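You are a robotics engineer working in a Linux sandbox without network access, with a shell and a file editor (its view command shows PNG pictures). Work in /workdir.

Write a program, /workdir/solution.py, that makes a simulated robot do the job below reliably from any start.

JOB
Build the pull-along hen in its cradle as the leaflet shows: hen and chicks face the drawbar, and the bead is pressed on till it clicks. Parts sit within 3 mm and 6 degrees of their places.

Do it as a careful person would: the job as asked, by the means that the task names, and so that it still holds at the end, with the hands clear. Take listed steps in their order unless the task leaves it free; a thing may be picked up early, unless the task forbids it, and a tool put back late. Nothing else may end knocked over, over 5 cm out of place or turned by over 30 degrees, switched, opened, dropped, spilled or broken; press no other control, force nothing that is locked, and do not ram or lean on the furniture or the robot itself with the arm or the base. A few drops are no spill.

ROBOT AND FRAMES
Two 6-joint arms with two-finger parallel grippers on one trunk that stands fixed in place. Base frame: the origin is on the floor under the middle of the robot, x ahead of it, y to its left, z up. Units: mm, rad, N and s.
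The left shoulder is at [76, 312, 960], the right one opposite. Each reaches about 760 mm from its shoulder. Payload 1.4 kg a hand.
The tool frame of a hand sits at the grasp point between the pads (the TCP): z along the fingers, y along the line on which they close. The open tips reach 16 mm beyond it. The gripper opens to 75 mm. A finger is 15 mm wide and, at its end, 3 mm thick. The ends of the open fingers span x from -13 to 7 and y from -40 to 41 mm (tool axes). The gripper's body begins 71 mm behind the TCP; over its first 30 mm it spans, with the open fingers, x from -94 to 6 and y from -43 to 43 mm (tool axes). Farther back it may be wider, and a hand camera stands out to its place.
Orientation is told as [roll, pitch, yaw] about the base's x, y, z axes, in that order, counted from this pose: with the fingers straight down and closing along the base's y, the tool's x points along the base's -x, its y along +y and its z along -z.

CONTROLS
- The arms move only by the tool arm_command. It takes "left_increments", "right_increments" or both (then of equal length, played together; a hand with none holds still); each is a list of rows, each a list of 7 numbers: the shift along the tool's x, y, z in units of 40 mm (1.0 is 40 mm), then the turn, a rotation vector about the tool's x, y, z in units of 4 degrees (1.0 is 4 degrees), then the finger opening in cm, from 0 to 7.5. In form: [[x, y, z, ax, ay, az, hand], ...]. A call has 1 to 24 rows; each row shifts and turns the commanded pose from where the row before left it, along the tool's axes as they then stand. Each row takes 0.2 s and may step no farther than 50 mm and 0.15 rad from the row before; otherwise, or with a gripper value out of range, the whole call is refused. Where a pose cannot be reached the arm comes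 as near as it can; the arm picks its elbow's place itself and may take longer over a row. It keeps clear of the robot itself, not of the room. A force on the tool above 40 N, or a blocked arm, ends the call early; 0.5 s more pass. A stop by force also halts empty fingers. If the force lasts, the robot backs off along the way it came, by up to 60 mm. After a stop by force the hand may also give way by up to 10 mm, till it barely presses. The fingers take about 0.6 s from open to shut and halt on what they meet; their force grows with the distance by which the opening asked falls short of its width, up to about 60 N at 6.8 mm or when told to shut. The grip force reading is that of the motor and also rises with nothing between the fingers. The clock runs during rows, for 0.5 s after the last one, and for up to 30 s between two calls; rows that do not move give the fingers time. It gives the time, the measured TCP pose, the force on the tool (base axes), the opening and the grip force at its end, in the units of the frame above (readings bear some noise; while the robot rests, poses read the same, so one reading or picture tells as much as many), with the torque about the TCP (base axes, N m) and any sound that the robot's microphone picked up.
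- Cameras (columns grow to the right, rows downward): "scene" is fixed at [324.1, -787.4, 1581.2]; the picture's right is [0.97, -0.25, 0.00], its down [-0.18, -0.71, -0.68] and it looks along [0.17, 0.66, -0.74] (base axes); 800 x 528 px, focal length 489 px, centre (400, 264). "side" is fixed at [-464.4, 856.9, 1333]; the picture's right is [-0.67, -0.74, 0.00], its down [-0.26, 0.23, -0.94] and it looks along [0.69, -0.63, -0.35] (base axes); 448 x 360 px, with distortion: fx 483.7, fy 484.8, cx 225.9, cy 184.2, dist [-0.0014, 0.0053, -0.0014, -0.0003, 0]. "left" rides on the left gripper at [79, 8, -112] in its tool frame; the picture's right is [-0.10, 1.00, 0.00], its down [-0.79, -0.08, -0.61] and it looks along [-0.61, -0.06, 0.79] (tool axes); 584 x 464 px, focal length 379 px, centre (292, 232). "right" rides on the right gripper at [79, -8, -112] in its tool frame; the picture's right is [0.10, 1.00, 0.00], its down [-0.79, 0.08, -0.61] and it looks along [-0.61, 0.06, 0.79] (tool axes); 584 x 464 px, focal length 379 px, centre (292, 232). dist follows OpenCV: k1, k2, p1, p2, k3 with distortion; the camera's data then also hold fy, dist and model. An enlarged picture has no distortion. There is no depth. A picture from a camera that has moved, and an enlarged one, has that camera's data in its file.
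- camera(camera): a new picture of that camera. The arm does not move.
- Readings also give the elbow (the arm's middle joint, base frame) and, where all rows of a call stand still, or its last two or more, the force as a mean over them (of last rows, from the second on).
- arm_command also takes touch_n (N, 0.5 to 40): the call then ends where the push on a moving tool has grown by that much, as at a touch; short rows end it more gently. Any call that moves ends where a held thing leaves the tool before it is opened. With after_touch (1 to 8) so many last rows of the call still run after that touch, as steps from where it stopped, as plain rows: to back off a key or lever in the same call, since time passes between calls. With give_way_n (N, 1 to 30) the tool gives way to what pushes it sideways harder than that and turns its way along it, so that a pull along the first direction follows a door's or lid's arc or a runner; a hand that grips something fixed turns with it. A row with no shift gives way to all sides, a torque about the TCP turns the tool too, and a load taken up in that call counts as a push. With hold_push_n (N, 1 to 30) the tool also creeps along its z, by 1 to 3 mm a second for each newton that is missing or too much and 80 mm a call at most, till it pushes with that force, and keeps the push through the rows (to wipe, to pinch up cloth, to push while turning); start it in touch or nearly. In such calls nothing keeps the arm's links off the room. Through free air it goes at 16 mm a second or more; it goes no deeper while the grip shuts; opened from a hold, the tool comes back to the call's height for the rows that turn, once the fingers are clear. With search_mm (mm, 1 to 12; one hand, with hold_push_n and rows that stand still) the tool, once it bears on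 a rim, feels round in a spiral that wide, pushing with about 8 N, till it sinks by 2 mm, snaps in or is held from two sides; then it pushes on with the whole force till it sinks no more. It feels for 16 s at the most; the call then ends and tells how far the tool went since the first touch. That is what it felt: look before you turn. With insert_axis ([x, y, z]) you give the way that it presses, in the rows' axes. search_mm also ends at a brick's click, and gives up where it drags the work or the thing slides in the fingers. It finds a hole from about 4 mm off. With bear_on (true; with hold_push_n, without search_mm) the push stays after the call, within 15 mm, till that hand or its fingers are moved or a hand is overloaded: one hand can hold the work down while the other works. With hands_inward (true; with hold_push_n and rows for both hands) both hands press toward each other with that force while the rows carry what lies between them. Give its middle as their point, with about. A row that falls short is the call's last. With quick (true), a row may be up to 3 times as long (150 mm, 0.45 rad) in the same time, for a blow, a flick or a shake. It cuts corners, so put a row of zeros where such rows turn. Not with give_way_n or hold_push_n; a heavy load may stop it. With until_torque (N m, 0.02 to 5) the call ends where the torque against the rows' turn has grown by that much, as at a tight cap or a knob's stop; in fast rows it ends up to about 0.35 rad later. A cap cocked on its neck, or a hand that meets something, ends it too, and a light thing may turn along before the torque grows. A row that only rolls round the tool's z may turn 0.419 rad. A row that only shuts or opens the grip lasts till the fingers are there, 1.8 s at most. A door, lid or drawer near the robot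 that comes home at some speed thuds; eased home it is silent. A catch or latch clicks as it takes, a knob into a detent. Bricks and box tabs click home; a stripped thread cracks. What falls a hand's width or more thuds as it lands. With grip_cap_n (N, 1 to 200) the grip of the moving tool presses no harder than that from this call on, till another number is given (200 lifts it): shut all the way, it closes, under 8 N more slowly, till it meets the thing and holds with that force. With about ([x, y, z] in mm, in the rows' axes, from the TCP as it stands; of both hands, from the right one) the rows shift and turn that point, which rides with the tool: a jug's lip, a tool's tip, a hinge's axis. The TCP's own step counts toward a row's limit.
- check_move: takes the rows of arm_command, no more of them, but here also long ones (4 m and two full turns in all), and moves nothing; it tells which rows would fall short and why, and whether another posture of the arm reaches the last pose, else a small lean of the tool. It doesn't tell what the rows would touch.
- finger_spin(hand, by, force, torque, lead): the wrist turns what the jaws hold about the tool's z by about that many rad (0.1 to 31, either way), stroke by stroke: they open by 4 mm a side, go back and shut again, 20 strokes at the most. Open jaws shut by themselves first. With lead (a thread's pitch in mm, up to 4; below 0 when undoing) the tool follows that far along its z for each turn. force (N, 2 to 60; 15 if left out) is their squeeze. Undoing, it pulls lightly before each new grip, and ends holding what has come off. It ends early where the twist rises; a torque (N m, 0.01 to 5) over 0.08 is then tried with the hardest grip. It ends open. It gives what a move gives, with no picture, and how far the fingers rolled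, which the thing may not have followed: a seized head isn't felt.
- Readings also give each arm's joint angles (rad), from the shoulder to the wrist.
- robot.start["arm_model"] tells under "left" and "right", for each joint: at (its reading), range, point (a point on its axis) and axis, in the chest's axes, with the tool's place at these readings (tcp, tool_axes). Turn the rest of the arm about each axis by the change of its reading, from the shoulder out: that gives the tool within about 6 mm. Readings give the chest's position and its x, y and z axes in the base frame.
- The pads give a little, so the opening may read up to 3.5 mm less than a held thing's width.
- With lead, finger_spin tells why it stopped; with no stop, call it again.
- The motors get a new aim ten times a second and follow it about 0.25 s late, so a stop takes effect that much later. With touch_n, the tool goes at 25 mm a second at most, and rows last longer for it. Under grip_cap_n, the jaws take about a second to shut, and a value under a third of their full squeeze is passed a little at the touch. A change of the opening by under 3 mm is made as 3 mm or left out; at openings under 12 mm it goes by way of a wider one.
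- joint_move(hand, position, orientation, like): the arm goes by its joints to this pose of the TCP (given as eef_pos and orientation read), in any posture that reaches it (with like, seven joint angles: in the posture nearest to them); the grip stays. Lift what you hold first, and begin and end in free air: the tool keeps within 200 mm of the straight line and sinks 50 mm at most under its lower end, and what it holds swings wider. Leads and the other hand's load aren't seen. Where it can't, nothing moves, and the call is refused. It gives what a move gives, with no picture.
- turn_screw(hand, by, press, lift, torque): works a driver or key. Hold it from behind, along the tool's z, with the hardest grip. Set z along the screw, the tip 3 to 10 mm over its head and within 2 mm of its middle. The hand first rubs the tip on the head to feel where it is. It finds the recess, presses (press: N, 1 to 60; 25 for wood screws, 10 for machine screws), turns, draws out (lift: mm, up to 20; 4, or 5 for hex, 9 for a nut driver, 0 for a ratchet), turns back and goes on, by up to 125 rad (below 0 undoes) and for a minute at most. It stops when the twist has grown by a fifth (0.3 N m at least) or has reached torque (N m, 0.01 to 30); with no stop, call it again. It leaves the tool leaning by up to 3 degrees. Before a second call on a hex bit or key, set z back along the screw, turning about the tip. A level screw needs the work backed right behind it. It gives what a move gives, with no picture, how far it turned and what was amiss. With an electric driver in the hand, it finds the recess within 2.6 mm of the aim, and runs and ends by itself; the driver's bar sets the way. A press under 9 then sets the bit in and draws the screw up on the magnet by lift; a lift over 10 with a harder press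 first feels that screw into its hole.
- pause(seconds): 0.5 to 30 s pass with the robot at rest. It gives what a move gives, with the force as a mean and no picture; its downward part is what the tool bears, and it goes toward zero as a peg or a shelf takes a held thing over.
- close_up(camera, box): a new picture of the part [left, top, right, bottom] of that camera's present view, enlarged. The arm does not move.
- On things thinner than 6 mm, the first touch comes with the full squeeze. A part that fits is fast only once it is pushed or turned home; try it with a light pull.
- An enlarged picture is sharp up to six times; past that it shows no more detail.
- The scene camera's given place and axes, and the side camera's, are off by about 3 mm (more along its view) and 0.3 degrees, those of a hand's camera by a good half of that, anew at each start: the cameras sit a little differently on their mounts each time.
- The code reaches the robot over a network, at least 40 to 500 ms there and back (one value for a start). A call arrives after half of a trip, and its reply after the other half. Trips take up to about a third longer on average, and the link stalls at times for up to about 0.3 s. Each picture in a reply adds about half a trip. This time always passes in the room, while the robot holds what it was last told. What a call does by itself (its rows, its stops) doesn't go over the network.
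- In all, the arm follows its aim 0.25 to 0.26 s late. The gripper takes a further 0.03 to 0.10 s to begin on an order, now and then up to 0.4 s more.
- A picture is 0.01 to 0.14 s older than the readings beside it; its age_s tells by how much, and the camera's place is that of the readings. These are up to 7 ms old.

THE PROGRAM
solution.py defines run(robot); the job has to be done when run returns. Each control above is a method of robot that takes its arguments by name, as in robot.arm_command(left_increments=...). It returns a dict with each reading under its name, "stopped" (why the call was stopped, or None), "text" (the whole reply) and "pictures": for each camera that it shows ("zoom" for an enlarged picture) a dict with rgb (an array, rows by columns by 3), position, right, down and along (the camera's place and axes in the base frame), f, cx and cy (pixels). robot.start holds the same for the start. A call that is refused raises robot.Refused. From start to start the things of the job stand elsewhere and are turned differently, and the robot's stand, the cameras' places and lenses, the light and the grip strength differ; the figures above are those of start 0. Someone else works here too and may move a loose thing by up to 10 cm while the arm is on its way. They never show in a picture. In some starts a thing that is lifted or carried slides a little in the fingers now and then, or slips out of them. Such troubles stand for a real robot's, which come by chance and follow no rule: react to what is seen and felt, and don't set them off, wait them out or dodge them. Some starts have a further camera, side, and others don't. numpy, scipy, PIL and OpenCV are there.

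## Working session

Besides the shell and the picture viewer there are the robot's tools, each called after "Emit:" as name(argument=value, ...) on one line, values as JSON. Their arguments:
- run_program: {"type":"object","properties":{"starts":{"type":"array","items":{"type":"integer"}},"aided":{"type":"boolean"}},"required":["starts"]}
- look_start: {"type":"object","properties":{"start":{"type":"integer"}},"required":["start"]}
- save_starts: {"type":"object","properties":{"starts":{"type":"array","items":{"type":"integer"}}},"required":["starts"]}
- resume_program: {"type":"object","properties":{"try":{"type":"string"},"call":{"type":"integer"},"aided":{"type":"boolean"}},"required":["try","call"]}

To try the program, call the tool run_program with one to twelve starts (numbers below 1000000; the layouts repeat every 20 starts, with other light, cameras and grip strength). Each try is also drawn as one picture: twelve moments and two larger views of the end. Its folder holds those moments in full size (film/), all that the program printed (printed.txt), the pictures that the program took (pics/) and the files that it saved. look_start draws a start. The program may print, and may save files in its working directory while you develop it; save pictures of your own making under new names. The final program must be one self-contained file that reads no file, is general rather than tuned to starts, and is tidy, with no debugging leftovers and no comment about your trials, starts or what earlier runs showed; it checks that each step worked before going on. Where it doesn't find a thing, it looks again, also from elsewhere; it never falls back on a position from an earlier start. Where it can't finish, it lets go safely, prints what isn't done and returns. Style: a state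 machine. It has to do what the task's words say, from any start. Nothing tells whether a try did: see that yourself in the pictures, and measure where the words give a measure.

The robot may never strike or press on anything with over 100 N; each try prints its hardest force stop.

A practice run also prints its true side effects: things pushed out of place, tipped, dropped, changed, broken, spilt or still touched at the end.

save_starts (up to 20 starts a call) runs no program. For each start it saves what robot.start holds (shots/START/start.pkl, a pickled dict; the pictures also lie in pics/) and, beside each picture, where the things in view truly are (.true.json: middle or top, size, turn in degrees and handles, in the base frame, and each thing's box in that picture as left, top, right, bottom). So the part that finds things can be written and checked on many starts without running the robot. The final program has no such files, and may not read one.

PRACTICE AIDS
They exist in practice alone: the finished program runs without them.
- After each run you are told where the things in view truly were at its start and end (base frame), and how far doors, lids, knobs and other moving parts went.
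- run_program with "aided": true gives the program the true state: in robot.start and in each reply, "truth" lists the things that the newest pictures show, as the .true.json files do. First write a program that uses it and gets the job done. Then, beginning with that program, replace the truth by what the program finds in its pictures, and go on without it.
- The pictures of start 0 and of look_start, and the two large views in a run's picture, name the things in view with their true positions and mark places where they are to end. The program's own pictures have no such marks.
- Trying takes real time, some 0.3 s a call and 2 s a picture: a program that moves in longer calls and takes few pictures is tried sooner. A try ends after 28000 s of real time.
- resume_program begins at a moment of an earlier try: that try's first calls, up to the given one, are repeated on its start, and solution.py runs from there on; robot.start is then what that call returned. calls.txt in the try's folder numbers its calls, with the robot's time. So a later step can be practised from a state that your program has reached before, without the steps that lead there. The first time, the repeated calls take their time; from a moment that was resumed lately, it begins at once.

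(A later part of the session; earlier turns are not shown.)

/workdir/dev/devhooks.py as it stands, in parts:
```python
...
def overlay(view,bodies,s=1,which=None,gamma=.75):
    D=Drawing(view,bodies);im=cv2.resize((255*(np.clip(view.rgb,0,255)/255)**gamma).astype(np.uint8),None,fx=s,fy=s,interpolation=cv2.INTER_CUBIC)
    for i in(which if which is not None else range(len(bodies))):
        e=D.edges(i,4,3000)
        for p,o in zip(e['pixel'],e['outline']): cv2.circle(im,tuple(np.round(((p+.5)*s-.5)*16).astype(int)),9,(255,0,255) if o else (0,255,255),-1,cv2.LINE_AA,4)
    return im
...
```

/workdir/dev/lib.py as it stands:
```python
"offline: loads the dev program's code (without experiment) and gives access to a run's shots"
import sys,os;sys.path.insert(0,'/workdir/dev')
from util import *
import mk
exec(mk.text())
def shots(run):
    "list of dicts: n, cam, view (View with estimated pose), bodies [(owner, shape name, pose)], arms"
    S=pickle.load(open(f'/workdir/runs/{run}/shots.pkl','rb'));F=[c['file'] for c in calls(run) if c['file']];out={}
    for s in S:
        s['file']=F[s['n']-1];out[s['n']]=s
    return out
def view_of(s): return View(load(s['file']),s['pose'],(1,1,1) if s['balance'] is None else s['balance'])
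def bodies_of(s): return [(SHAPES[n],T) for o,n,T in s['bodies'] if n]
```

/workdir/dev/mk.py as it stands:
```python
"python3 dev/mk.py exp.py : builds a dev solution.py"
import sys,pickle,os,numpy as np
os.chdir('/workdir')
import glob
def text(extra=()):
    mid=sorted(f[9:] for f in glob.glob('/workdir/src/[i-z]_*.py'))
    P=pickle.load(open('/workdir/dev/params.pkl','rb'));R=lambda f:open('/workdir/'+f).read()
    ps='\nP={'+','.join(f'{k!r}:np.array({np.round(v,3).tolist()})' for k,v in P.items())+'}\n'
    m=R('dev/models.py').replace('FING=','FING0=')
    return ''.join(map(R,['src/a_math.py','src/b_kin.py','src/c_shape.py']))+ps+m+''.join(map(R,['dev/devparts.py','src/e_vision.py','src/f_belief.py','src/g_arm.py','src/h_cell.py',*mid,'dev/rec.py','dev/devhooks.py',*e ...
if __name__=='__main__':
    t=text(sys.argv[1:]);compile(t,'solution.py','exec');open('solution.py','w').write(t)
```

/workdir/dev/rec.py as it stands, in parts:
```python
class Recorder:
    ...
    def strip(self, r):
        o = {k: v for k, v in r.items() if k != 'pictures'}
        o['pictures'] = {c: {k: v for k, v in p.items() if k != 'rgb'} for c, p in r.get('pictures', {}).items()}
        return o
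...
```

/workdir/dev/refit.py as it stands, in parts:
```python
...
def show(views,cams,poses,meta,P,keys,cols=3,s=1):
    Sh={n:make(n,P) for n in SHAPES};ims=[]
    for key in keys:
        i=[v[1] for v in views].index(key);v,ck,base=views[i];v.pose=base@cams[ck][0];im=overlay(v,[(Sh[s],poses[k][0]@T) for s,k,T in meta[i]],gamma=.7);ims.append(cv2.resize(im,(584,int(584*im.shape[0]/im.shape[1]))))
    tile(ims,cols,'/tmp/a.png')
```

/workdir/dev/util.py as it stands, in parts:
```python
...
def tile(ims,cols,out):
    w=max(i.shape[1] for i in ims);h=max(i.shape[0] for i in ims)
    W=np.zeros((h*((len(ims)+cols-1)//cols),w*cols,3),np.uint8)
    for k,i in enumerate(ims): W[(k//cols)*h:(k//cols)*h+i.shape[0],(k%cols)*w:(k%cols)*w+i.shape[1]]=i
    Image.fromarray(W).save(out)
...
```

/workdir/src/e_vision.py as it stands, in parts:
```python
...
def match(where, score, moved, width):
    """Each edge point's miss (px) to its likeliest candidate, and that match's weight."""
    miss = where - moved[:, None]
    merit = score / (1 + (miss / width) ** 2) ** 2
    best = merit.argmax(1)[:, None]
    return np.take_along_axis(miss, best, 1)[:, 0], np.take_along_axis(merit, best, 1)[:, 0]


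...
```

```bash
cd /workdir; head -150 runs/011_start2/log.txt | cut -c1-135
```

```text
== survey [] call 1 pic 0 cpu 0
    #1 left chassis exp 132 cnt 128 sup 0.97 d [-4.31 -6.36  5.42 -0.32 -1.01 -2.97] sd [0.38 0.33 0.38] 
    #1 left tray1 exp 34 cnt 34 sup 1.00 d [ 1.14 -0.49 -0.21 -0.05 -0.03  0.11] sd [0.99 0.33 1.27] 
    #1 left tray2 exp 75 cnt 68 sup 0.91 d [-0.16 -0.37  1.11 -0.12 -0.01  0.  ] sd [0.54 0.89 0.52] 
    #1 left bead exp 21 cnt 12 sup 0.92 d [-7.32  3.54 -0.01  0.   -0.    0.  ] sd [0.69 0.35 0.8 ] 
    #1 left left exp 195 cnt 146 sup 0.73 d [-0.6  -0.47 -1.74 -0.02 -0.42 -0.01] sd [0.17 0.1  0.11] 
    #2 left chassis exp 79 cnt 73 sup 0.97 d [-3.61 -2.76  1.42 -0.1   0.06 -0.33] sd [0.75 0.68 0.81] 
    #2 left tray1 exp 258 cnt 258 sup 1.00 d [ 0.46 -0.23  0.78  0.14 -0.1  -0.13] sd [0.25 0.1  0.23] 
    #2 left bar exp 89 cnt 88 sup 1.00 d [-0.26  0.36  0.15  0.   -0.06 -0.24] sd [0.17 0.1  0.42] 
    #2 left bead exp 27 cnt 16 sup 0.59 d [ 0.31  0.52 -0.08 -0.02 -0.   -0.02] sd [0.46 0.33 0.48] 
    #2 left bead exp 27 cnt 29 sup 1.00 d [ 2.32  1.32 -0.09  0.   -0.01 -0.02] sd [0.42 0.28 0.5 ] wide
    #2 left left exp 200 cnt 111 sup 0.56 d [-0.07  0.09 -0.01  0.   -0.07  0.07] sd [0.16 0.09 0.11] 
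    #3 left chassis exp 38 cnt 42 sup 0.95 d [-1.21  0.77 -2.3   0.04  0.19  0.01] sd [0.5  0.83 0.5 ] 
    #3 left tray1 exp 118 cnt 117 sup 0.98 d [-0.37  0.68 -0.   -0.07  0.06  0.  ] sd [0.49 0.15 0.44] 
    #3 left bar exp 54 cnt 52 sup 0.98 d [ 0.17  0.26 -0.06  0.   -0.04 -0.06] sd [0.34 0.22 0.51] 
    #3 left bead exp 24 cnt 26 sup 1.00 d [-0.05  0.23 -0.17 -0.01 -0.01  0.05] sd [0.54 0.4  0.62] 
    #3 left left exp 200 cnt 159 sup 0.80 d [-0.19  0.09  0.04 -0.   -0.04  0.05] sd [0.13 0.08 0.1 ] 
    #4 right chassis exp 175 cnt 179 sup 0.96 d [-0.47 -1.23 -6.35 -3.82  0.46  3.31] sd [0.27 0.1  0.24] 
    #4 right tray1 exp 59 cnt 60 sup 0.92 d [-2.28  1.12  1.94  0.11 -0.03  0.17] sd [0.55 0.49 0.48] 
    #4 right right exp 192 cnt 72 sup 0.36 d [ 0.42  0.5  -2.58 -0.05 -0.35  0.07] sd [0.26 0.11 0.13] 
    #5 right chassis exp 51 cnt 43 sup 0.96 d [-6.7   9.8   2.78  0.42  0.08  0.58] sd [1.28 1.22 1.22] 
    #5 right tray2 exp 484 cnt 460 sup 0.95 d [ 0.05  1.38 -1.23  0.2   0.06 -0.17] sd [0.11 0.15 0.17] 
    #5 right right exp 192 cnt 89 sup 0.45 d [-0.14 -0.08 -2.63  0.39 -0.17 -0.11] sd [0.26 0.14 0.15] 
    #6 right chassis exp 15 cnt 11 sup 0.73 d [ 2.06 -0.29  0.53  0.03 -0.1  -0.14] sd [1.72 2.05 1.26] 
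    #6 right chassis exp 15 cnt 13 sup 0.81 d [ 1.85 -0.24  0.45  0.08 -0.36 -0.04] sd [2.75 2.92 2.46] wide
    #6 right tray2 exp 401 cnt 372 sup 0.94 d [-1.78 -1.96 -0.04  0.23  0.   -0.19] sd [0.09 0.14 0.18] 
    #6 right right exp 194 cnt 20 sup 0.10 d [-0.34 -0.3  -1.09 -0.02 -0.01 -0.03] sd [0.3  0.21 0.2 ] 
== choose [] call 13 pic 6 cpu 4
   -> rear right wheel left cost 10.7 grip w 56.0 dir [ 0.59  0.02 -0.81]
== fetch [rear right wheel] call 13 pic 6 cpu 13
    #7 left tray1 exp 341 cnt 331 sup 0.99 d [0.98 2.23 0.46 0.08 0.12 0.17] sd [0.12 0.05 0.08] 
    #7 left wheel exp 63 cnt 62 sup 1.00 d [ 0.09 -0.02 -0.13 -0.03  0.41 -0.06] sd [0.5  0.12 0.3 ] 
    #8 left tray1 exp 343 cnt 342 sup 1.00 d [-0.4   0.48 -0.02 -0.    0.07  0.08] sd [0.08 0.03 0.06] 
    #8 left wheel exp 70 cnt 68 sup 1.00 d [-0.05  0.02  0.05 -0.09 -0.1  -0.02] sd [0.34 0.08 0.18] 
  settled 0.519993354507176
  gap 53.5 width 56.0 moved [ 0.07  0.01  0.08  0.08 -0.    0.19]
    #9 left wheel exp 99 cnt 109 sup 0.98 d [-0.4   0.09  0.49 -0.24 -0.37  0.05] sd [0.34 0.06 0.14] 
  in hand [-0.37  0.08  0.47 -0.22 -0.35  0.05] 53.5
== route [rear right wheel] call 27 pic 9 cpu 14
   -> rear right wheel left cost 9.9 put front left wheel [0. 0. 0. 0. 0. 0.]
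== fit [rear right wheel] call 27 pic 9 cpu 17
  observer 0.43479347415430103
    #10 left chassis exp 81 cnt 67 sup 0.86 d [ 0.94 -0.89  1.56 -0.28 -0.16  0.13] sd [0.57 0.21 0.19] 
    #10 left chassis exp 81 cnt 67 sup 0.86 d [ 0.91 -0.9   1.57 -0.27 -0.19  0.17] sd [0.63 0.23 0.21] wide
    #10 left wheel exp 100 cnt 84 sup 0.86 d [-0.08  0.03  0.06  0.23 -0.04  0.04] sd [0.34 0.07 0.14] 
    #10 left wheel exp 100 cnt 88 sup 0.87 d [-0.13  0.03  0.1   0.57 -0.22  0.03] sd [0.36 0.07 0.15] wide
    #11 right chassis exp 352 cnt 346 sup 0.99 d [-0.4   1.54  0.55 -0.04  0.03 -0.08] sd [0.13 0.61 0.39] 
    #11 right wheel exp 73 cnt 68 sup 0.94 d [0.28 0.36 0.15 0.02 0.22 0.12] sd [0.24 0.63 0.19] 
  error [-59.93   2.52  18.23   0.     0.58  -0.37]
    #12 left chassis exp 89 cnt 78 sup 0.84 d [-0.1  -0.03 -0.28  0.01  0.02 -0.03] sd [0.58 0.5  0.15] 
    #12 left chassis exp 89 cnt 78 sup 0.88 d [-0.28 -1.62 -0.24 -0.03 -0.09 -0.08] sd [1.06 0.3  0.25] wide
    #12 left wheel exp 113 cnt 93 sup 0.82 d [-0.02 -0.03  0.04  0.04 -0.39 -0.09] sd [0.31 0.07 0.14] 
    #12 left wheel exp 113 cnt 96 sup 0.84 d [-0.09 -0.03  0.1   0.14 -0.64 -0.1 ] sd [0.39 0.07 0.16] wide
    #13 right chassis exp 354 cnt 332 sup 0.96 d [-0.03  0.09 -0.03 -0.03 -0.03  0.01] sd [0.11 0.52 0.34] 
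    #13 right wheel exp 58 cnt 47 sup 0.90 d [1.44 0.99 0.03 0.09 0.29 0.32] sd [0.2  0.61 0.22] 
  error [-45.68   1.3   -0.26   0.    -0.26   0.22]
  miss [ 1.36 -2.06  1.79]
  miss [-0.24 -0.49  0.01]
  entered, miss [-0.49  0.52 -0.54]
    #14 left chassis exp 96 cnt 81 sup 0.86 d [-0.15 -0.83 -0.15  0.05 -0.11 -0.31] sd [0.56 0.26 0.14] 
    #14 left chassis exp 96 cnt 81 sup 0.87 d [-0.32 -0.91 -0.13  0.03 -0.11 -0.42] sd [0.82 0.3  0.2 ] wide
    #14 left wheel exp 109 cnt 82 sup 0.85 d [-0.35 -0.05  0.05  0.11 -0.21 -0.14] sd [0.31 0.07 0.13] 
    #14 left wheel exp 109 cnt 86 sup 0.86 d [-0.57 -0.04  0.16  0.32 -0.57 -0.16] sd [0.38 0.08 0.15] wide
    #15 right chassis exp 289 cnt 293 sup 0.93 d [ 0.15  0.18  0.05 -0.04  0.08 -0.24] sd [0.12 0.55 0.35] 
    #15 right wheel exp 52 cnt 38 sup 0.69 d [0.31 0.26 0.17 0.03 0.21 0.  ] sd [0.17 0.55 0.21] 
    #15 right wheel exp 52 cnt 39 sup 0.71 d [0.21 0.68 0.05 1.03 0.44 0.03] sd [0.35 1.3  0.46] wide
  error [-38.75   0.51  -0.3    0.     0.05   0.68]
  in 29.8 miss [-0.31  0.94 -0.14]
  in 22.1 miss [-0.1   0.63  0.35]
  in 14.399999999999999 miss [-0.22  0.44 -0.3 ]
  in 6.699999999999999 miss [ 0.14  0.69 -0.16]
  in -1.0 miss [ 0.46  0.41 -0.31]
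    #16 left chassis exp 112 cnt 100 sup 0.90 d [-0.46 -0.38 -0.24  0.09 -0.13 -0.23] sd [0.55 0.14 0.17] 
    #16 left wheel exp 88 cnt 74 sup 0.86 d [-0.28 -0.04  0.01  0.04  0.04 -0.15] sd [0.34 0.07 0.13] 
    #16 left wheel exp 88 cnt 66 sup 0.92 d [ 1.07 -0.41 -1.8  -0.05 -3.98  1.14] sd [0.66 0.1  0.28] wide
    #17 right chassis exp 311 cnt 269 sup 0.75 d [-0.14  0.29  0.03 -0.01  0.18 -0.15] sd [0.13 0.49 0.34] 
    #17 right chassis exp 311 cnt 251 sup 0.75 d [-0.21  0.92 -0.24 -0.04  0.31 -0.14] sd [0.17 0.68 0.46] wide
    #17 right wheel exp 29 cnt 13 sup 0.48 d [ 0.16  0.06 -0.04  0.   -0.03  0.13] sd [0.16 0.58 0.3 ] 
    #17 right wheel exp 29 cnt 11 sup 0.46 d [ 0.53  0.07 -0.28  0.04 -1.81  2.09] sd [0.41 2.79 0.77] wide
  error [ 1.27  0.54 -0.21  0.   -0.27  0.71]
== check [rear right wheel] call 53 pic 17 cpu 21
    #18 left chassis exp 201 cnt 192 sup 0.90 d [-0.18 -0.57  1.14 -0.11 -0.26 -0.01] sd [0.39 0.09 0.16] 
    #18 left wheel exp 75 cnt 62 sup 0.90 d [-0.65 -0.02 -0.28 -0.48  0.13 -0.3 ] sd [0.55 0.09 0.26] 
    #19 right chassis exp 371 cnt 313 sup 0.77 d [ 0.26  0.9   0.39 -0.09 -0.31 -0.11] sd [0.13 0.48 0.34] 
    #19 right chassis exp 371 cnt 277 sup 0.81 d [ 0.49  4.75  0.52 -0.75  0.64  0.2 ] sd [0.21 0.66 0.52] wide
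    #19 right wheel exp 83 cnt 62 sup 0.75 d [ 0.39 -0.18 -0.54 -0.11  0.25  0.37] sd [0.14 0.54 0.22] 
    #19 right wheel exp 83 cnt 62 sup 0.78 d [ 0.52 -0.97 -0.5  -1.53  0.09  0.45] sd [0.25 1.28 0.36] wide
  error [ 1.02 -0.11 -0.61  0.    0.52  0.13]
== choose [rear right wheel] call 55 pic 19 cpu 21
   -> rear right wheel right cost 4.3 grip w 56.0 dir [ 0.54 -0.01 -0.84]
== fetch [rear right wheel] call 55 pic 19 cpu 25
    #20 right chassis exp 251 cnt 246 sup 0.96 d [-1.79  4.73  0.93  0.06  0.14  0.23] sd [0.38 0.11 0.31] 
    #20 right wheel exp 71 cnt 70 sup 1.00 d [-0.03  0.03 -0.05 -0.02 -0.14 -0.02] sd [0.37 0.12 0.33] 
    #21 right chassis exp 212 cnt 203 sup 0.96 d [-0.54  1.92  1.16 -0.08 -0.08  0.21] sd [0.38 0.09 0.2 ] 
    #21 right wheel exp 66 cnt 61 sup 1.00 d [-0.19  0.11 -0.04 -0.06  0.05 -0.  ] sd [0.39 0.08 0.21] 
  settled 1.4837541142409736
  gap 53.1 width 56.0 moved [-1.46  1.63 -1.4   0.11 -0.41 -0.02]
    #22 right wheel exp 106 cnt 99 sup 0.93 d [-0.63 -0.73  0.17 -0.59 -0.77 -0.36] sd [0.4  0.08 0.22] 
  in hand [-0.45 -0.52 -0.06 -0.5  -0.76 -0.37] 53.1
== route [rear right wheel] call 72 pic 22 cpu 26
   -> rear right wheel right cost 0.6 put rear right wheel [0. 0. 0. 0. 0. 0.]
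== fit [rear right wheel] call 72 pic 22 cpu 26
  observer 0.49971073517620335
    #23 right chassis exp 55 cnt 46 sup 1.00 d [ 0.16  2.35  0.7   0.09 -0.04  0.83] sd [0.52 0.2  0.65] 
    #23 right wheel exp 108 cnt 80 sup 0.73 d [ 0.03 -0.12  0.05 -0.21  0.32  0.24] sd [0.37 0.07 0.21] 
    #23 right wheel exp 108 cnt 76 sup 0.87 d [ 5.19  0.28 -4.13 -0.56 -2.27 -2.09] sd [0.68 0.14 0.4 ] wide
    #24 left chassis exp 384 cnt 362 sup 0.96 d [ 0.7   0.5  -0.41 -0.09  0.27  0.56] sd [0.17 0.34 0.16] 
    #24 left wheel exp 96 cnt 92 sup 0.97 d [-1.24 -0.65  1.24 -0.22 -0.16 -0.12] sd [0.32 0.35 0.11] 
  error [48.62 -1.81 26.84  0.   -2.24 -0.89]
    #25 right chassis exp 121 cnt 120 sup 1.00 d [ 0.45 -0.98 -0.02 -0.11  0.02  0.02] sd [0.31 0.11 0.33] 
    #25 right wheel exp 90 cnt 62 sup 0.72 d [ 0.2   0.08 -0.1  -0.06 -0.14  0.09] sd [0.35 0.07 0.19] 
    #25 right wheel exp 90 cnt 60 sup 0.95 d [ 1.6   0.39 -2.87 -0.18 -8.41 -1.18] sd [0.65 0.12 0.46] wide
    #26 left chassis exp 21 cnt 21 sup 0.95 d [ 0.88  1.04 -0.24 -0.04  0.07  0.11] sd [1.16 0.89 1.15] 
  error [46.73  1.15 -0.67  0.    0.06  0.22]
  miss [-0.13 -0.89 -0.35]
  miss [-0.1  -0.49 -0.03]
  entered, miss [-0.35 -0.23 -0.21]
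    #27 right chassis exp 93 cnt 102 sup 1.00 d [-0.06  0.07  0.36  0.03 -0.1  -0.16] sd [0.23 0.06 0.21] 
    #27 right wheel exp 80 cnt 51 sup 0.66 d [ 0.2   0.03 -0.11 -0.08  0.06 -0.02] sd [0.36 0.08 0.2 ] 
    #27 right wheel exp 80 cnt 64 sup 0.93 d [ 1.47  0.35 -2.82 -0.96 -8.36 -1.32] sd [0.6  0.12 0.43] wide
    #28 left chassis exp 22 cnt 22 sup 1.00 d [-0.02  0.06  0.17 -0.09  0.13  0.03] sd [1.11 0.9  1.05] 
  error [38.86  0.24 -3.36  0.   -8.49 -1.31]
  in 29.8 miss [2.76 1.94 4.74]
  in 22.1 miss [7.17 1.67 1.25]
    #29 right chassis exp 120 cnt 111 sup 1.00 d [-1.02  1.41  1.86 -0.24 -1.29 -0.45] sd [0.19 0.07 0.2 ] 
    #29 right wheel exp 64 cnt 65 sup 0.96 d [ 0.3  -0.02 -0.2  -0.03  0.34  0.03] sd [0.51 0.11 0.36] 
    #30 left chassis exp 22 cnt 21 sup 1.00 d [-0.14 -0.44  0.59  0.44 -0.15  0.01] sd [1.1  0.9  1.04] 
  error [31.02  0.81 -2.51  0.   -0.39  0.37]
    #31 right chassis exp 122 cnt 20 sup 1.00 d [-0.47  0.01 -0.02 -0.07 -1.14 -0.05] sd [0.2  0.07 0.25] 
    #31 right wheel exp 62 cnt 61 sup 0.95 d [ 0.14  0.05 -0.14 -0.11 -0.24  0.07] sd [0.47 0.11 0.33] 
    #32 left chassis exp 21 cnt 21 sup 1.00 d [-0.13 -0.21  0.24  0.18 -0.07  0.03] sd [1.09 0.91 1.04] 
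  error [31.2   0.94 -3.25  0.   -0.16  0.43]
    #33 right chassis exp 104 cnt 10 sup 1.00 d [-0.4  -0.03 -0.05 -0.18 -0.85  0.  ] sd [0.19 0.07 0.24] 
    #33 right wheel exp 61 cnt 61 sup 0.95 d [ 0.07 -0.   -0.08  0.13  0.11 -0.06] sd [0.46 0.11 0.32] 
    #34 left chassis exp 21 cnt 21 sup 1.00 d [ 0.01 -0.03  0.22  0.12  0.   -0.03] sd [1.08 0.91 1.03] 
  error [31.06  1.02 -3.79  0.    0.14  0.42]
== check [rear right wheel] call 104 pic 34 cpu 29
    #35 right chassis exp 106 cnt 69 sup 0.60 d [-0.09 -0.77 -1.04  0.42 -0.04 -0.11] sd [0.25 0.13 0.3 ] 
    #35 right chassis exp 106 cnt 166 sup 1.00 d [ 1.65 -0.72 -0.9   0.48  5.1   0.25] sd [0.25 0.13 0.3 ] wide
    #35 right wheel exp 57 cnt 56 sup 1.00 d [-1.08 -0.01  0.77  0.04 -0.78  1.13] sd [0.61 0.12 0.48] 
    #36 left chassis exp 22 cnt 22 sup 1.00 d [ 0.19  0.2  -0.74 -0.19 -0.14 -0.12] sd [1.15 0.96 1.  ] 
  error [29.75  0.03  0.59  0.   -0.64  1.2 ]
== choose [rear right wheel] call 106 pic 36 cpu 29
   -> rear left wheel left cost 2.2 grip w 56.0 dir [ 0.87  0.02 -0.5 ]
== fetch [rear left wheel] call 106 pic 36 cpu 32
    #37 left tray1 exp 278 cnt 279 sup 0.99 d [ 0.84  2.23  0.35 -0.07 -0.15  0.15] sd [0.17 0.06 0.07] 
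    #37 left wheel exp 44 cnt 45 sup 1.00 d [ 0.01  0.19 -0.14 -0.01 -0.15  0.12] sd [0.52 0.17 0.17] 
    #38 left tray1 exp 332 cnt 314 sup 0.96 d [-0.35 -1.37  0.35  0.03 -0.12 -0.18] sd [0.11 0.05 0.05] 
    #38 left wheel exp 86 cnt 86 sup 1.00 d [ 0.07 -0.27  0.06  0.02  0.04 -0.12] sd [0.42 0.08 0.09] 
  settled 0.45516689912479036
```

```bash
cd /workdir && cat > dev/show.py <<'EOF'
"python3 show.py run out cols scale n[:u0,v0,u1,v1][r] ... ; r = raw"
from lib import *
run,out,cols,s=sys.argv[1],sys.argv[2],int(sys.argv[3]),float(sys.argv[4]);S=shots(run);ims=[]
for a in sys.argv[5:]:
    raw=a.endswith('r');a=a.rstrip('r').split(':');sh=S[int(a[0])];v=view_of(sh)
    im=overlay(v,bodies_of(sh),s,[] if raw else None)
    if a[1:]:
        u0,v0,u1,v1=[int(float(x)*s) for x in a[1].split(',')];im=im[v0:v1,u0:u1].copy()
    cv2.putText(im,f"{a[0]} {sh['cam']}",(4,14),0,.5,(255,255,0),1);ims.append(im)
tile(ims,cols,out)
EOF
cd dev && python3 show.py 011_start2 /tmp/a.png 3 1 6 16 17 25 26 27
```

```text
(no output)
```

View /tmp/a.png

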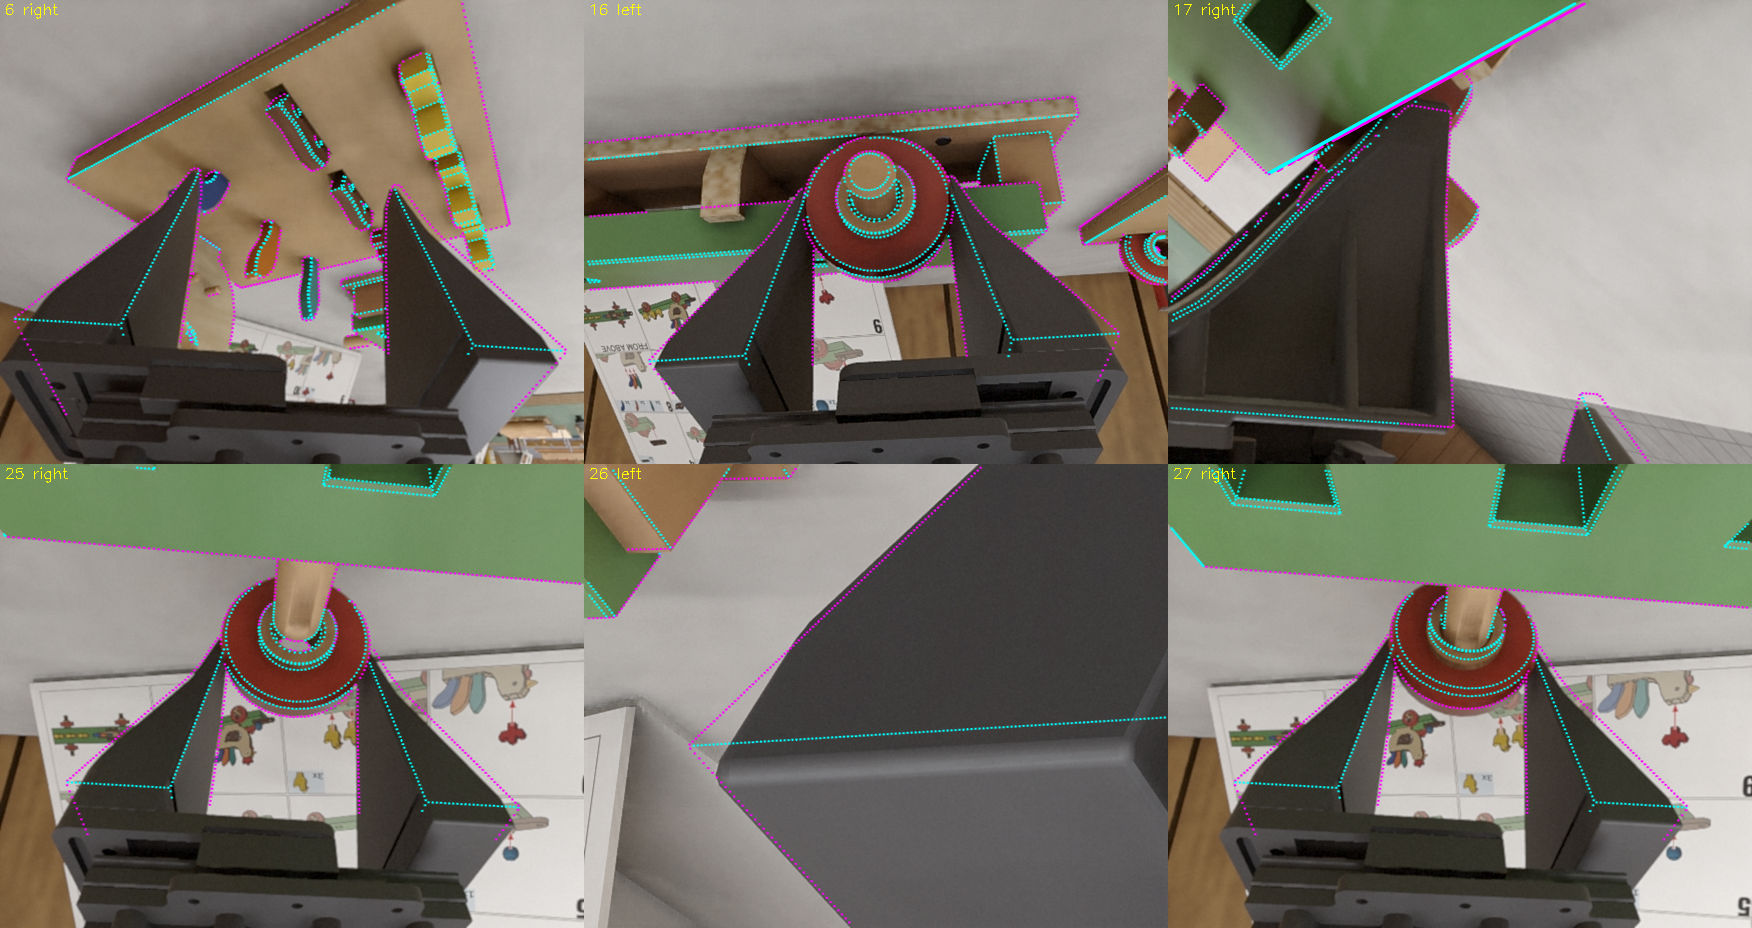

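```bash
cd /workdir/dev && python3 show.py 011_start2 /tmp/a.png 3 2.6 27:200,90,400,270r 27:200,90,400,270 16:190,110,390,290r 22:200,90,400,270r 22:200,90,400,270 16:190,110,390,290
```

```text
(no output)
```

View /tmp/a.png

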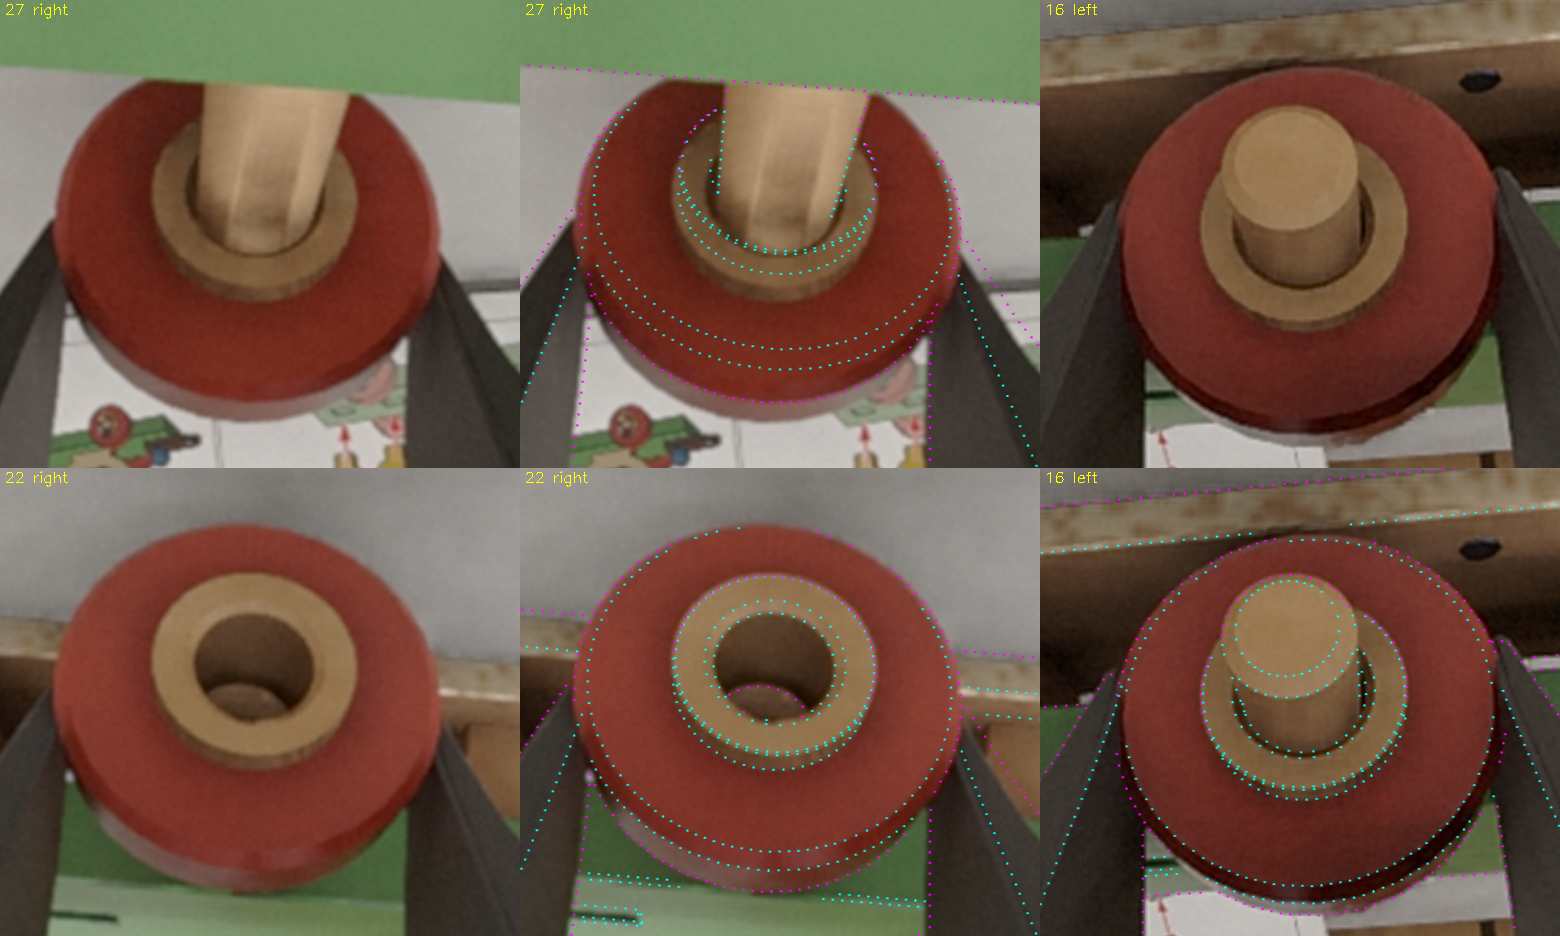

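```bash
cd /workdir && cat > dev/brief.py <<'EOF'
"python3 brief.py run [from_line_regex] [n] : one line per state"
import sys,re
L=open(f'/workdir/runs/{sys.argv[1]}/log.txt').read().split('\n');out=[]
def short(s): return re.sub(r'-?\d+\.\d*(e-?\d+)?',lambda m:f'{float(m.group()):.1f}'.replace('-0.0','0').replace('0.0','0') if abs(float(m.group()))<10 else f'{float(m.group()):.0f}',re.sub(r'\s+',' ',s)).replace('[ ','[').replace(' ]',']')
for l in L:
    if l.startswith('=='):
        m=re.match(r'== (\w+) \[(.*)\] call (\d+) pic (\d+)',l)
        if m[1] in('route','choose','meet'): continue
        out.append(f'\n{m[1].upper()} c{m[3]} p{m[4]}')
    elif l.strip().startswith('#'):
        w=l.split()
        if float(w[8])<.65 and 'wide' in l or float(w[8])<.65 and w[2] in('left','right'): out.append(f'!{w[0]}{w[1][0]}:{w[2]}')
    elif l.strip().startswith('->'): out.append('\n'+short(l).replace('[0 0 0 0 0 0]',''))
    elif l.strip().startswith(('miss','settled')): pass
    elif l.strip().startswith('in ') and 'miss' in l: out.append('in'+short(l).split('miss')[1])
    else: out.append(short(l).replace('error ','E').replace('entered, miss','ent').replace('observer','obs'))
t=' '.join(out)
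if sys.argv[2:]: t=t[re.search(sys.argv[2],t).start():]
print(t[:int(sys.argv[3]) if sys.argv[3:] else 6000])
EOF
python3 dev/brief.py 011_start2 'FETCH c106' 9000
```

```text
FETCH c106 p36  gap 54 width 56 moved [0.1 0.4 0.1 -0.1 0 0]  in hand [-0.5 0.1 -11 0.7 -1.0 -0.2] 53 
 -> rear left wheel left cost 1.8 put rear left wheel [0 0 0 -72 0 0] 
FIT c120 p39  obs 0.8  E[-52 -2.2 15 0 2.1 -3.5]  E[-46 -0.1 0.8 0 0.1 0.1]  ent [-1.1 -0.5 0.5]  E[-40 0.2 1.0 0 0.5 -0.7] in [-0.7 -0.3 0.8] in [-0.9 0 0.3] in [0 -0.3 0.1] in [-0.6 0.1 0.7] in [-0.4 0.1 0.4]  E[0.2 0.4 0.4 0 0.5 0] 
CHECK c149 p47  E[0.1 0 -0.2 0 0.1 -0.1] 
 -> front right wheel left cost 6.6 grip w 56 dir [0.7 0 -0.7] 
FETCH c151 p49  gap 54 width 56 moved [0.5 -0.1 -0.2 0 0.1 0]  in hand [2.6 0.1 7.2 -0.3 -1.7 0.3] 54 
 -> front right wheel left cost 6.4 put front right wheel [14 0 0 0 0 0] 
FIT c168 p52  obs 0.3  E[58 26 18 0 0.6 0.4]  E[48 1.0 -0.3 0 -0.5 0.4]  ent [2.3 1.7 -3.0]  E[43 3.1 -4.1 0 -0.4 -0.2]  E[48 -0.5 1.6 0 -0.3 -0.1]  ent [0.7 0.4 0.2]  E[38 0.2 -0.8 0 0.4 0] in [0.5 0.3 -0.6] in [0.1 0.6 -0.9] in [0.7 0.7 -0.6] in [0.4 0.7 -0.4] in [0.7 0.4 -0.1] !#63l:wheel  E[14 0.1 -0.3 0 0.1 -0.5] FIT: the part is not seen 
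RECOVER c206 p64 
 -> front right wheel left cost 6.3 put front right wheel [14 0 0 0 0 0] 
FIT c207 p64 FIT: the left arm has no clear way 
RECOVER c208 p64 
 -> front right wheel left cost 6.3 put front right wheel [14 0 0 0 0 0] 
FIT c208 p64 FIT: the left arm has no clear way 
RECOVER c208 p64 
 -> front right wheel left cost 6.3 put front right wheel [14 0 0 0 0 0] 
FIT c208 p64 FIT: the left arm has no clear way 
RECOVER c208 p64 
 -> front left wheel left cost 1.5 grip w 56 dir [0.7 0 -0.7] 
FETCH c209 p64  gap 53 width 56 moved [-1.0 0.1 -0.6 -0.1 0.2 0.1]  in hand [0.6 0 3.8 -0.4 -1.0 0] 53 
 -> front left wheel left cost 0.4 put front left wheel [0 0 0 -12 0 0] 
FIT c226 p67  obs 0.6  E[-66 5.4 18 0 0.2 -0.1]  E[-47 1.0 -0.4 0 -0.2 0.3]  ent [-1.8 -0.5 -0.6]  E[-39 -0.6 0.1 0 0 0.1] in [-1.3 -0.5 0.1] in [-2.2 -0.1 0.3] in [-1.5 -0.5 0.2] in [-1.7 0.2 -0.9] in [-1.8 -0.6 0.2]  E[-0.7 -0.3 0.3 0 0.5 0.2] 
CHECK c255 p75  E[-1.1 0.1 -0.7 0 0.1 0.3] 
 -> rear right linchpin right cost 20 grip w 13 dir [0.6 0.7 -0.5] 
FETCH c257 p77  gap 12 width 13 moved [1.6 0.7 0.8 -0.1 0.1 0.1]  in hand [-0.7 0.4 5.7 0.5 1.1 0.4] 12 
 -> rear right linchpin right cost 19 put rear right linchpin [0 0 6.0 0 0 -36] 
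FIT c276 p80  obs 0.6  E[-2.3 0.9 52 0.3 -1.5 0] !#83r:chassis !#84l:pin  E[0.2 0.2 27 -0.4 -0.2 0] !#86l:chassis  E[1.6 -0.1 26 -0.1 -0.4 0]  ent [0.5 0.3 2.7] !#87r:chassis !#87r:pin  E[0.4 0.3 17 0 -0.5 0] FIT: the part is not seen 
RECOVER c302 p88 
 -> rear right linchpin right cost 22 put rear right linchpin  
FIT c303 p88  obs 0.1 !#89r:chassis !#89r:pin !#90l:chassis  E[0.1 -0.1 17 0 -0.4 0] FIT: the part is not seen 
RECOVER c307 p90 
 -> rear right linchpin right cost 22 put rear right linchpin  
FIT c307 p90  obs 0.1 !#91r:chassis !#91r:pin !#92l:chassis  E[0.5 -0.8 18 1.4 0.5 0] !#93r:chassis  E[-0.6 1.8 23 -1.4 0.3 0]  ent [1.4 0.2 3.2] !#95r:chassis !#95r:pin  E[1.4 0.3 26 -0.6 -7.5 0] FIT: the part is not seen 
RECOVER c329 p96 
 -> rear right linchpin right cost 21 put rear right linchpin [0 0 0 0 0 -24] 
FIT c330 p96  obs 0.2  E[-11 3.5 31 -0.6 3.2 0] !#99r:chassis  E[-0.2 -1.4 21 0.4 7.1 0] !#101r:chassis  E[1.1 -0.5 24 -0.2 -0.1 0]  ent [1.4 0.6 3.5] !#103r:chassis  E[0.3 0.1 18 0.2 -0.4 0] FIT: the part is not seen 
RECOVER c354 p104 
 -> rear left linchpin left cost 2.9 grip w 13 dir [0.8 0 -0.6] 
FETCH c356 p104  gap 12 width 13 moved [0.4 -0.1 0.1 0 0.1 0]  in hand [0.1 -0.1 0.7 0 0.8 0.1] 12 
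 -> rear left linchpin left cost 1.4 put rear left linchpin [0 0 0 0 0 -24] 
FIT c371 p107  obs 0.8  E[2.7 -6.1 56 -1.9 -0.5 0]  E[0.4 0.8 24 -0.1 0.1 0]  ent [0.3 -0.1 1.9]  E[0.1 -0.3 17 -0.2 0.1 0]  E[0.9 0 18 -0.6 -4.5 0]  E[1.3 0.2 18 3.8 -7.9 0]  E[1.2 0 18 -1.3 -3.3 0]  SAID left hand out of reach, approached as far as the arm can: row 1 (row 1: the arm is stretched; short by 3.0 mm and 0 rad)  SAID left hand out of reach, approached as far as the arm can: row 1 (row 1: the arm is stretched; short by 3.0 mm and 0 rad)  SAID left hand out of reach, approached as far as the arm can: row 1 (row 1: the arm is stretched; short by 3.0 mm and 0 rad)  SAID left hand out of reach, approached as far as the arm can: row 2 (row 2: the arm is stretched; short by 3.0 mm and 0 rad)  ent [-3.0 3.6 4.8]  E[-0.1 0.2 18 -1.9 -1.1 0]  SAID left hand out of reach, approached as far as the arm can: row 2 (row 2: the arm is stretched; short by 6.0 mm and 0 rad)  SAID left hand out of reach, approached as far as the arm can: row 1 (row 1: the arm is stretched; short by 8.0 mm and 0 rad)  SAID left hand out of reach, approached as far as the arm can: row 1 (row 1: the arm is stretched; short by 8.0 mm and 0 rad)  E[-1.4 4.6 24 -6.0 -1.3 0]  SAID left hand out of reach, approached as far as the arm can: row 1 (row 1: the arm is stretched; short by 4.0 mm and 0 rad)  SAID left hand out of reach, approached as far as the arm can: row 1 (row 1: the arm is stretched; short by 4.0 mm and 0 rad)  SAID left hand out of reach, approached as far as the arm can: row 1 (row 1: the arm is stretched; short by 4.0 mm and 0 rad)  E[-1.6 6.9 24 -4.2 -2.4 0]  SAID left hand out of reach, approached as far as the arm can: row 1 (row 1: the arm is stretched; short by 4.0 mm and 0 rad)  SAID left hand out of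 reach, approached as far as the arm can: row 1 (row 1: the arm is stretched; short by 3.0 mm and 0 rad)  SAID left hand out of reach, approached as far as the arm can: row 1 (row 1: the arm is stretched; short by 4.0 mm and 0 rad)  SAID left hand out of reach, approached as far as the arm can: row 1 (row 1: the arm is stretched; short by 4.0 mm and 0 rad)  SAID left hand out of reach, approached as far as the arm can: row 1 (row 1: the arm is stretched; short by 3.0 mm and 0 rad)  SAID left hand out of reach, approached as far as the arm can: row 1 (row 1: the arm is stretched; short by 4.0 mm and 0 rad)  ent [-10 16 -2.2]  E[-8.0 16 9.2 -0.8 -0.9 0] in [-8.8 14 3.0] in [-11 16 -2.2] in [-11 17 -2.2]  E[-9.9 16 -6.0 -0.4 -0.1 0] 
CHECK c447 p129 !#131r:pin  E[0 0 0 0 0 0] CHECK: the part is not seen 
RECOVER c449 p131 
 -> front right linchpin left cost 2.3 grip w 13 dir [0.8 0 -0.5] 
FETCH c449 p131  gap 12 width 13 moved [0.1 0 -0.1 0 0 0]  in hand [0.2 -0.3 -1.0 -0.4 -0.4 0.1] 12 
 -> front right linchpin left cost 0.5 put front right linchpin [0 0 0 0 0 -12] 
FIT c464 p134  obs 0.7  E[5.4 2.0 42 -7.5 -0.1 0] !#137l:pin  E[1.2 1.3 25 0.2 -0.1 0] FIT: the part is not seen 
RECOVER c474 p138 
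 -> front right linchpin left cost 0.9 put front right linchpin  
FIT c474 p138  obs 0.5 !#139l:pin  E[2.7 3.9 24 0.2 -2.1 0]  E[-0.9 -2.4 26 0.3 1.2 0] !#143l:pin  E[0.6 -2.8 25 -0.8 0.3 0]  ent [3.2 0.3 2.0] !#145l:chassis !#145l:pin !#146r:chassis  E[2.7 0.4 17 -0.1 -0.8 0] FIT: the part is not seen 
RECOVER c493 p146 
 -> front right linchpin left cost 0.8 put front right linchpin  
FIT c494 p146  obs 0.4 !#147l:chassis !#147l:pin !#148r:chassis  E[2.9 3.8 14 -0.3 -0.3 0] !#149l:pin  E[-1.6 0.8 24 0.9 0.1 0]  ent [2.6 -0.3 3.8] !#151l:pin  E[5.5 -3.4 20 -1.0 -3.6 0] !#153l:pin  E[0.3 1.1 21 -1.2 3.6 0] !#155l:pin  E[-0.5 0.3 20 0.3 3.0 0] !#157l:pin  E[-0.4 0 24 0 0 0]  ent [1.0 -0.1 2.8] !#159l:pin  E[0.4 -0.5 18 -0.8 -0.4 0] !#161l:pin  E[1.5 0.3 25 -0.4 0.2 0]  ent [0.8 0.2 3.1] !#163l:pin  E[-0.2 2.4 16 0.2 0.4 0] in [2.3 -0.2 5.0] !#165l:chassis !#165l:pin  E[2.7 0.1 15 -0.4 -0.3 0] !#167l:pin  E[0.3 -0.6 16 -0.8 -4.6 0] !#169l:pin  E[-0.4 2.6 16 -1.0 -4.8 0] 
CHECK c558 p170 !#171l:pin !#172r:chassis  E[-0.3 0.8 11 -4.8 -4.6 0] 
 -> front left linchpin left cost 1.8 grip w 13 dir [0.6 -0.1 -0.8] 
FETCH c560 p172  gap 12 width 13 moved [-0.7 0.3 -0.1 -0.1 0.1 0]  in hand [0.1 0 0.1 0.3 0.9 0] 12 
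 -> front left linchpin left cost 0.5 put front left linchpin [0 0 0 0 0 12] 
FIT c577 p175  obs 0.8  E[-2.5 -4.0 50 1.5 -3.6 0]  E[0.3 1.1 26 -1.6 0.5 0]  ent [0 0.2 2.8]  E[-0.2 0 20 -0.4 2.5 0]  E[-0.8 0 24 0 0.4 0]  ent [0.3 0.5 3.9]  E[0.9 0.3 21 0.2 0.4 0]  E[1.3 -0.6 24 0 0.4 0]  ent [1.5 0 4.8]  E[3.4 0.1 21 0.2 -0.1 0]  E[-0.8 0.6 23 0.5 0.4 0]  ent [0.8 0.4 2.4]  E[0.1 0.4 17 -0.1 -0.4 0]  E[0.6 0.9 25 0 0 0]  ent [1.0 -0.5 4.7]  E[1.6 0.8 20 -0.2 -0.3 0]  E[-0.6 -0.7 24 -0.1 0.1 0]  ent [-0.2 -0.3 2.7]  E[0.1 -0.5 17 0.2 -0.1 0] in [0.9 0.4 4.8] in [1.5 0.4 7.1]  E[1.2 -0.4 12 0.3 -0.4 0]  E[1.8 -0.3 12 0.4 -0.1 0]  E[3.1 -0.2 11 0.4 0 0] 
CHECK c676 p207  E[2.2 -0.5 11 -0.1 5.6 0] 
 -> drawbar left cost 7.6 grip w 25 dir [0 -0.6 -0.8] 
FETCH c678 p209  gap 24 width 25 moved [0.4 0.6 0.5 -0.1 0.3 -0.2]  in hand [0 0.2 -0.2 -0.4 0.7 0.1] 24 
 -> drawbar left cost 3.5 put drawbar  
FIT c693 p212  obs 0.8  E[11 13 43 -3.3 1.3 4.2]  E[1.4 0.3 27 1.3 -3.3 -0.2]  ent [-1.8 0.1 -2.3]  E[-1.3 0.8 11 -0.3 -0.3 -0.2] in [-0.8 -0.2 -0.7] in [-0.3 -0.3 -0.2] in [-0.3 -1.1 2.0]  E[0.2 -0.4 2.0 -0.8 -0.8 0.3]  E[0.1 -0.7 1.7 -1.4 -0.5 0.3]  E[0.2 -0.7 1.8 -1.9 -0.5 0.4] 
CHECK c726 p224  E[0.4 0.1 0.8 0.3 -1.2 0] 
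 -> bead left cost 1.9 grip 
```

```bash
cd /workdir/dev && python3 show.py 011_start2 /tmp/a.png 3 1 179r 181r 203r 207r 209r 208r
```

```text
(no output)
```

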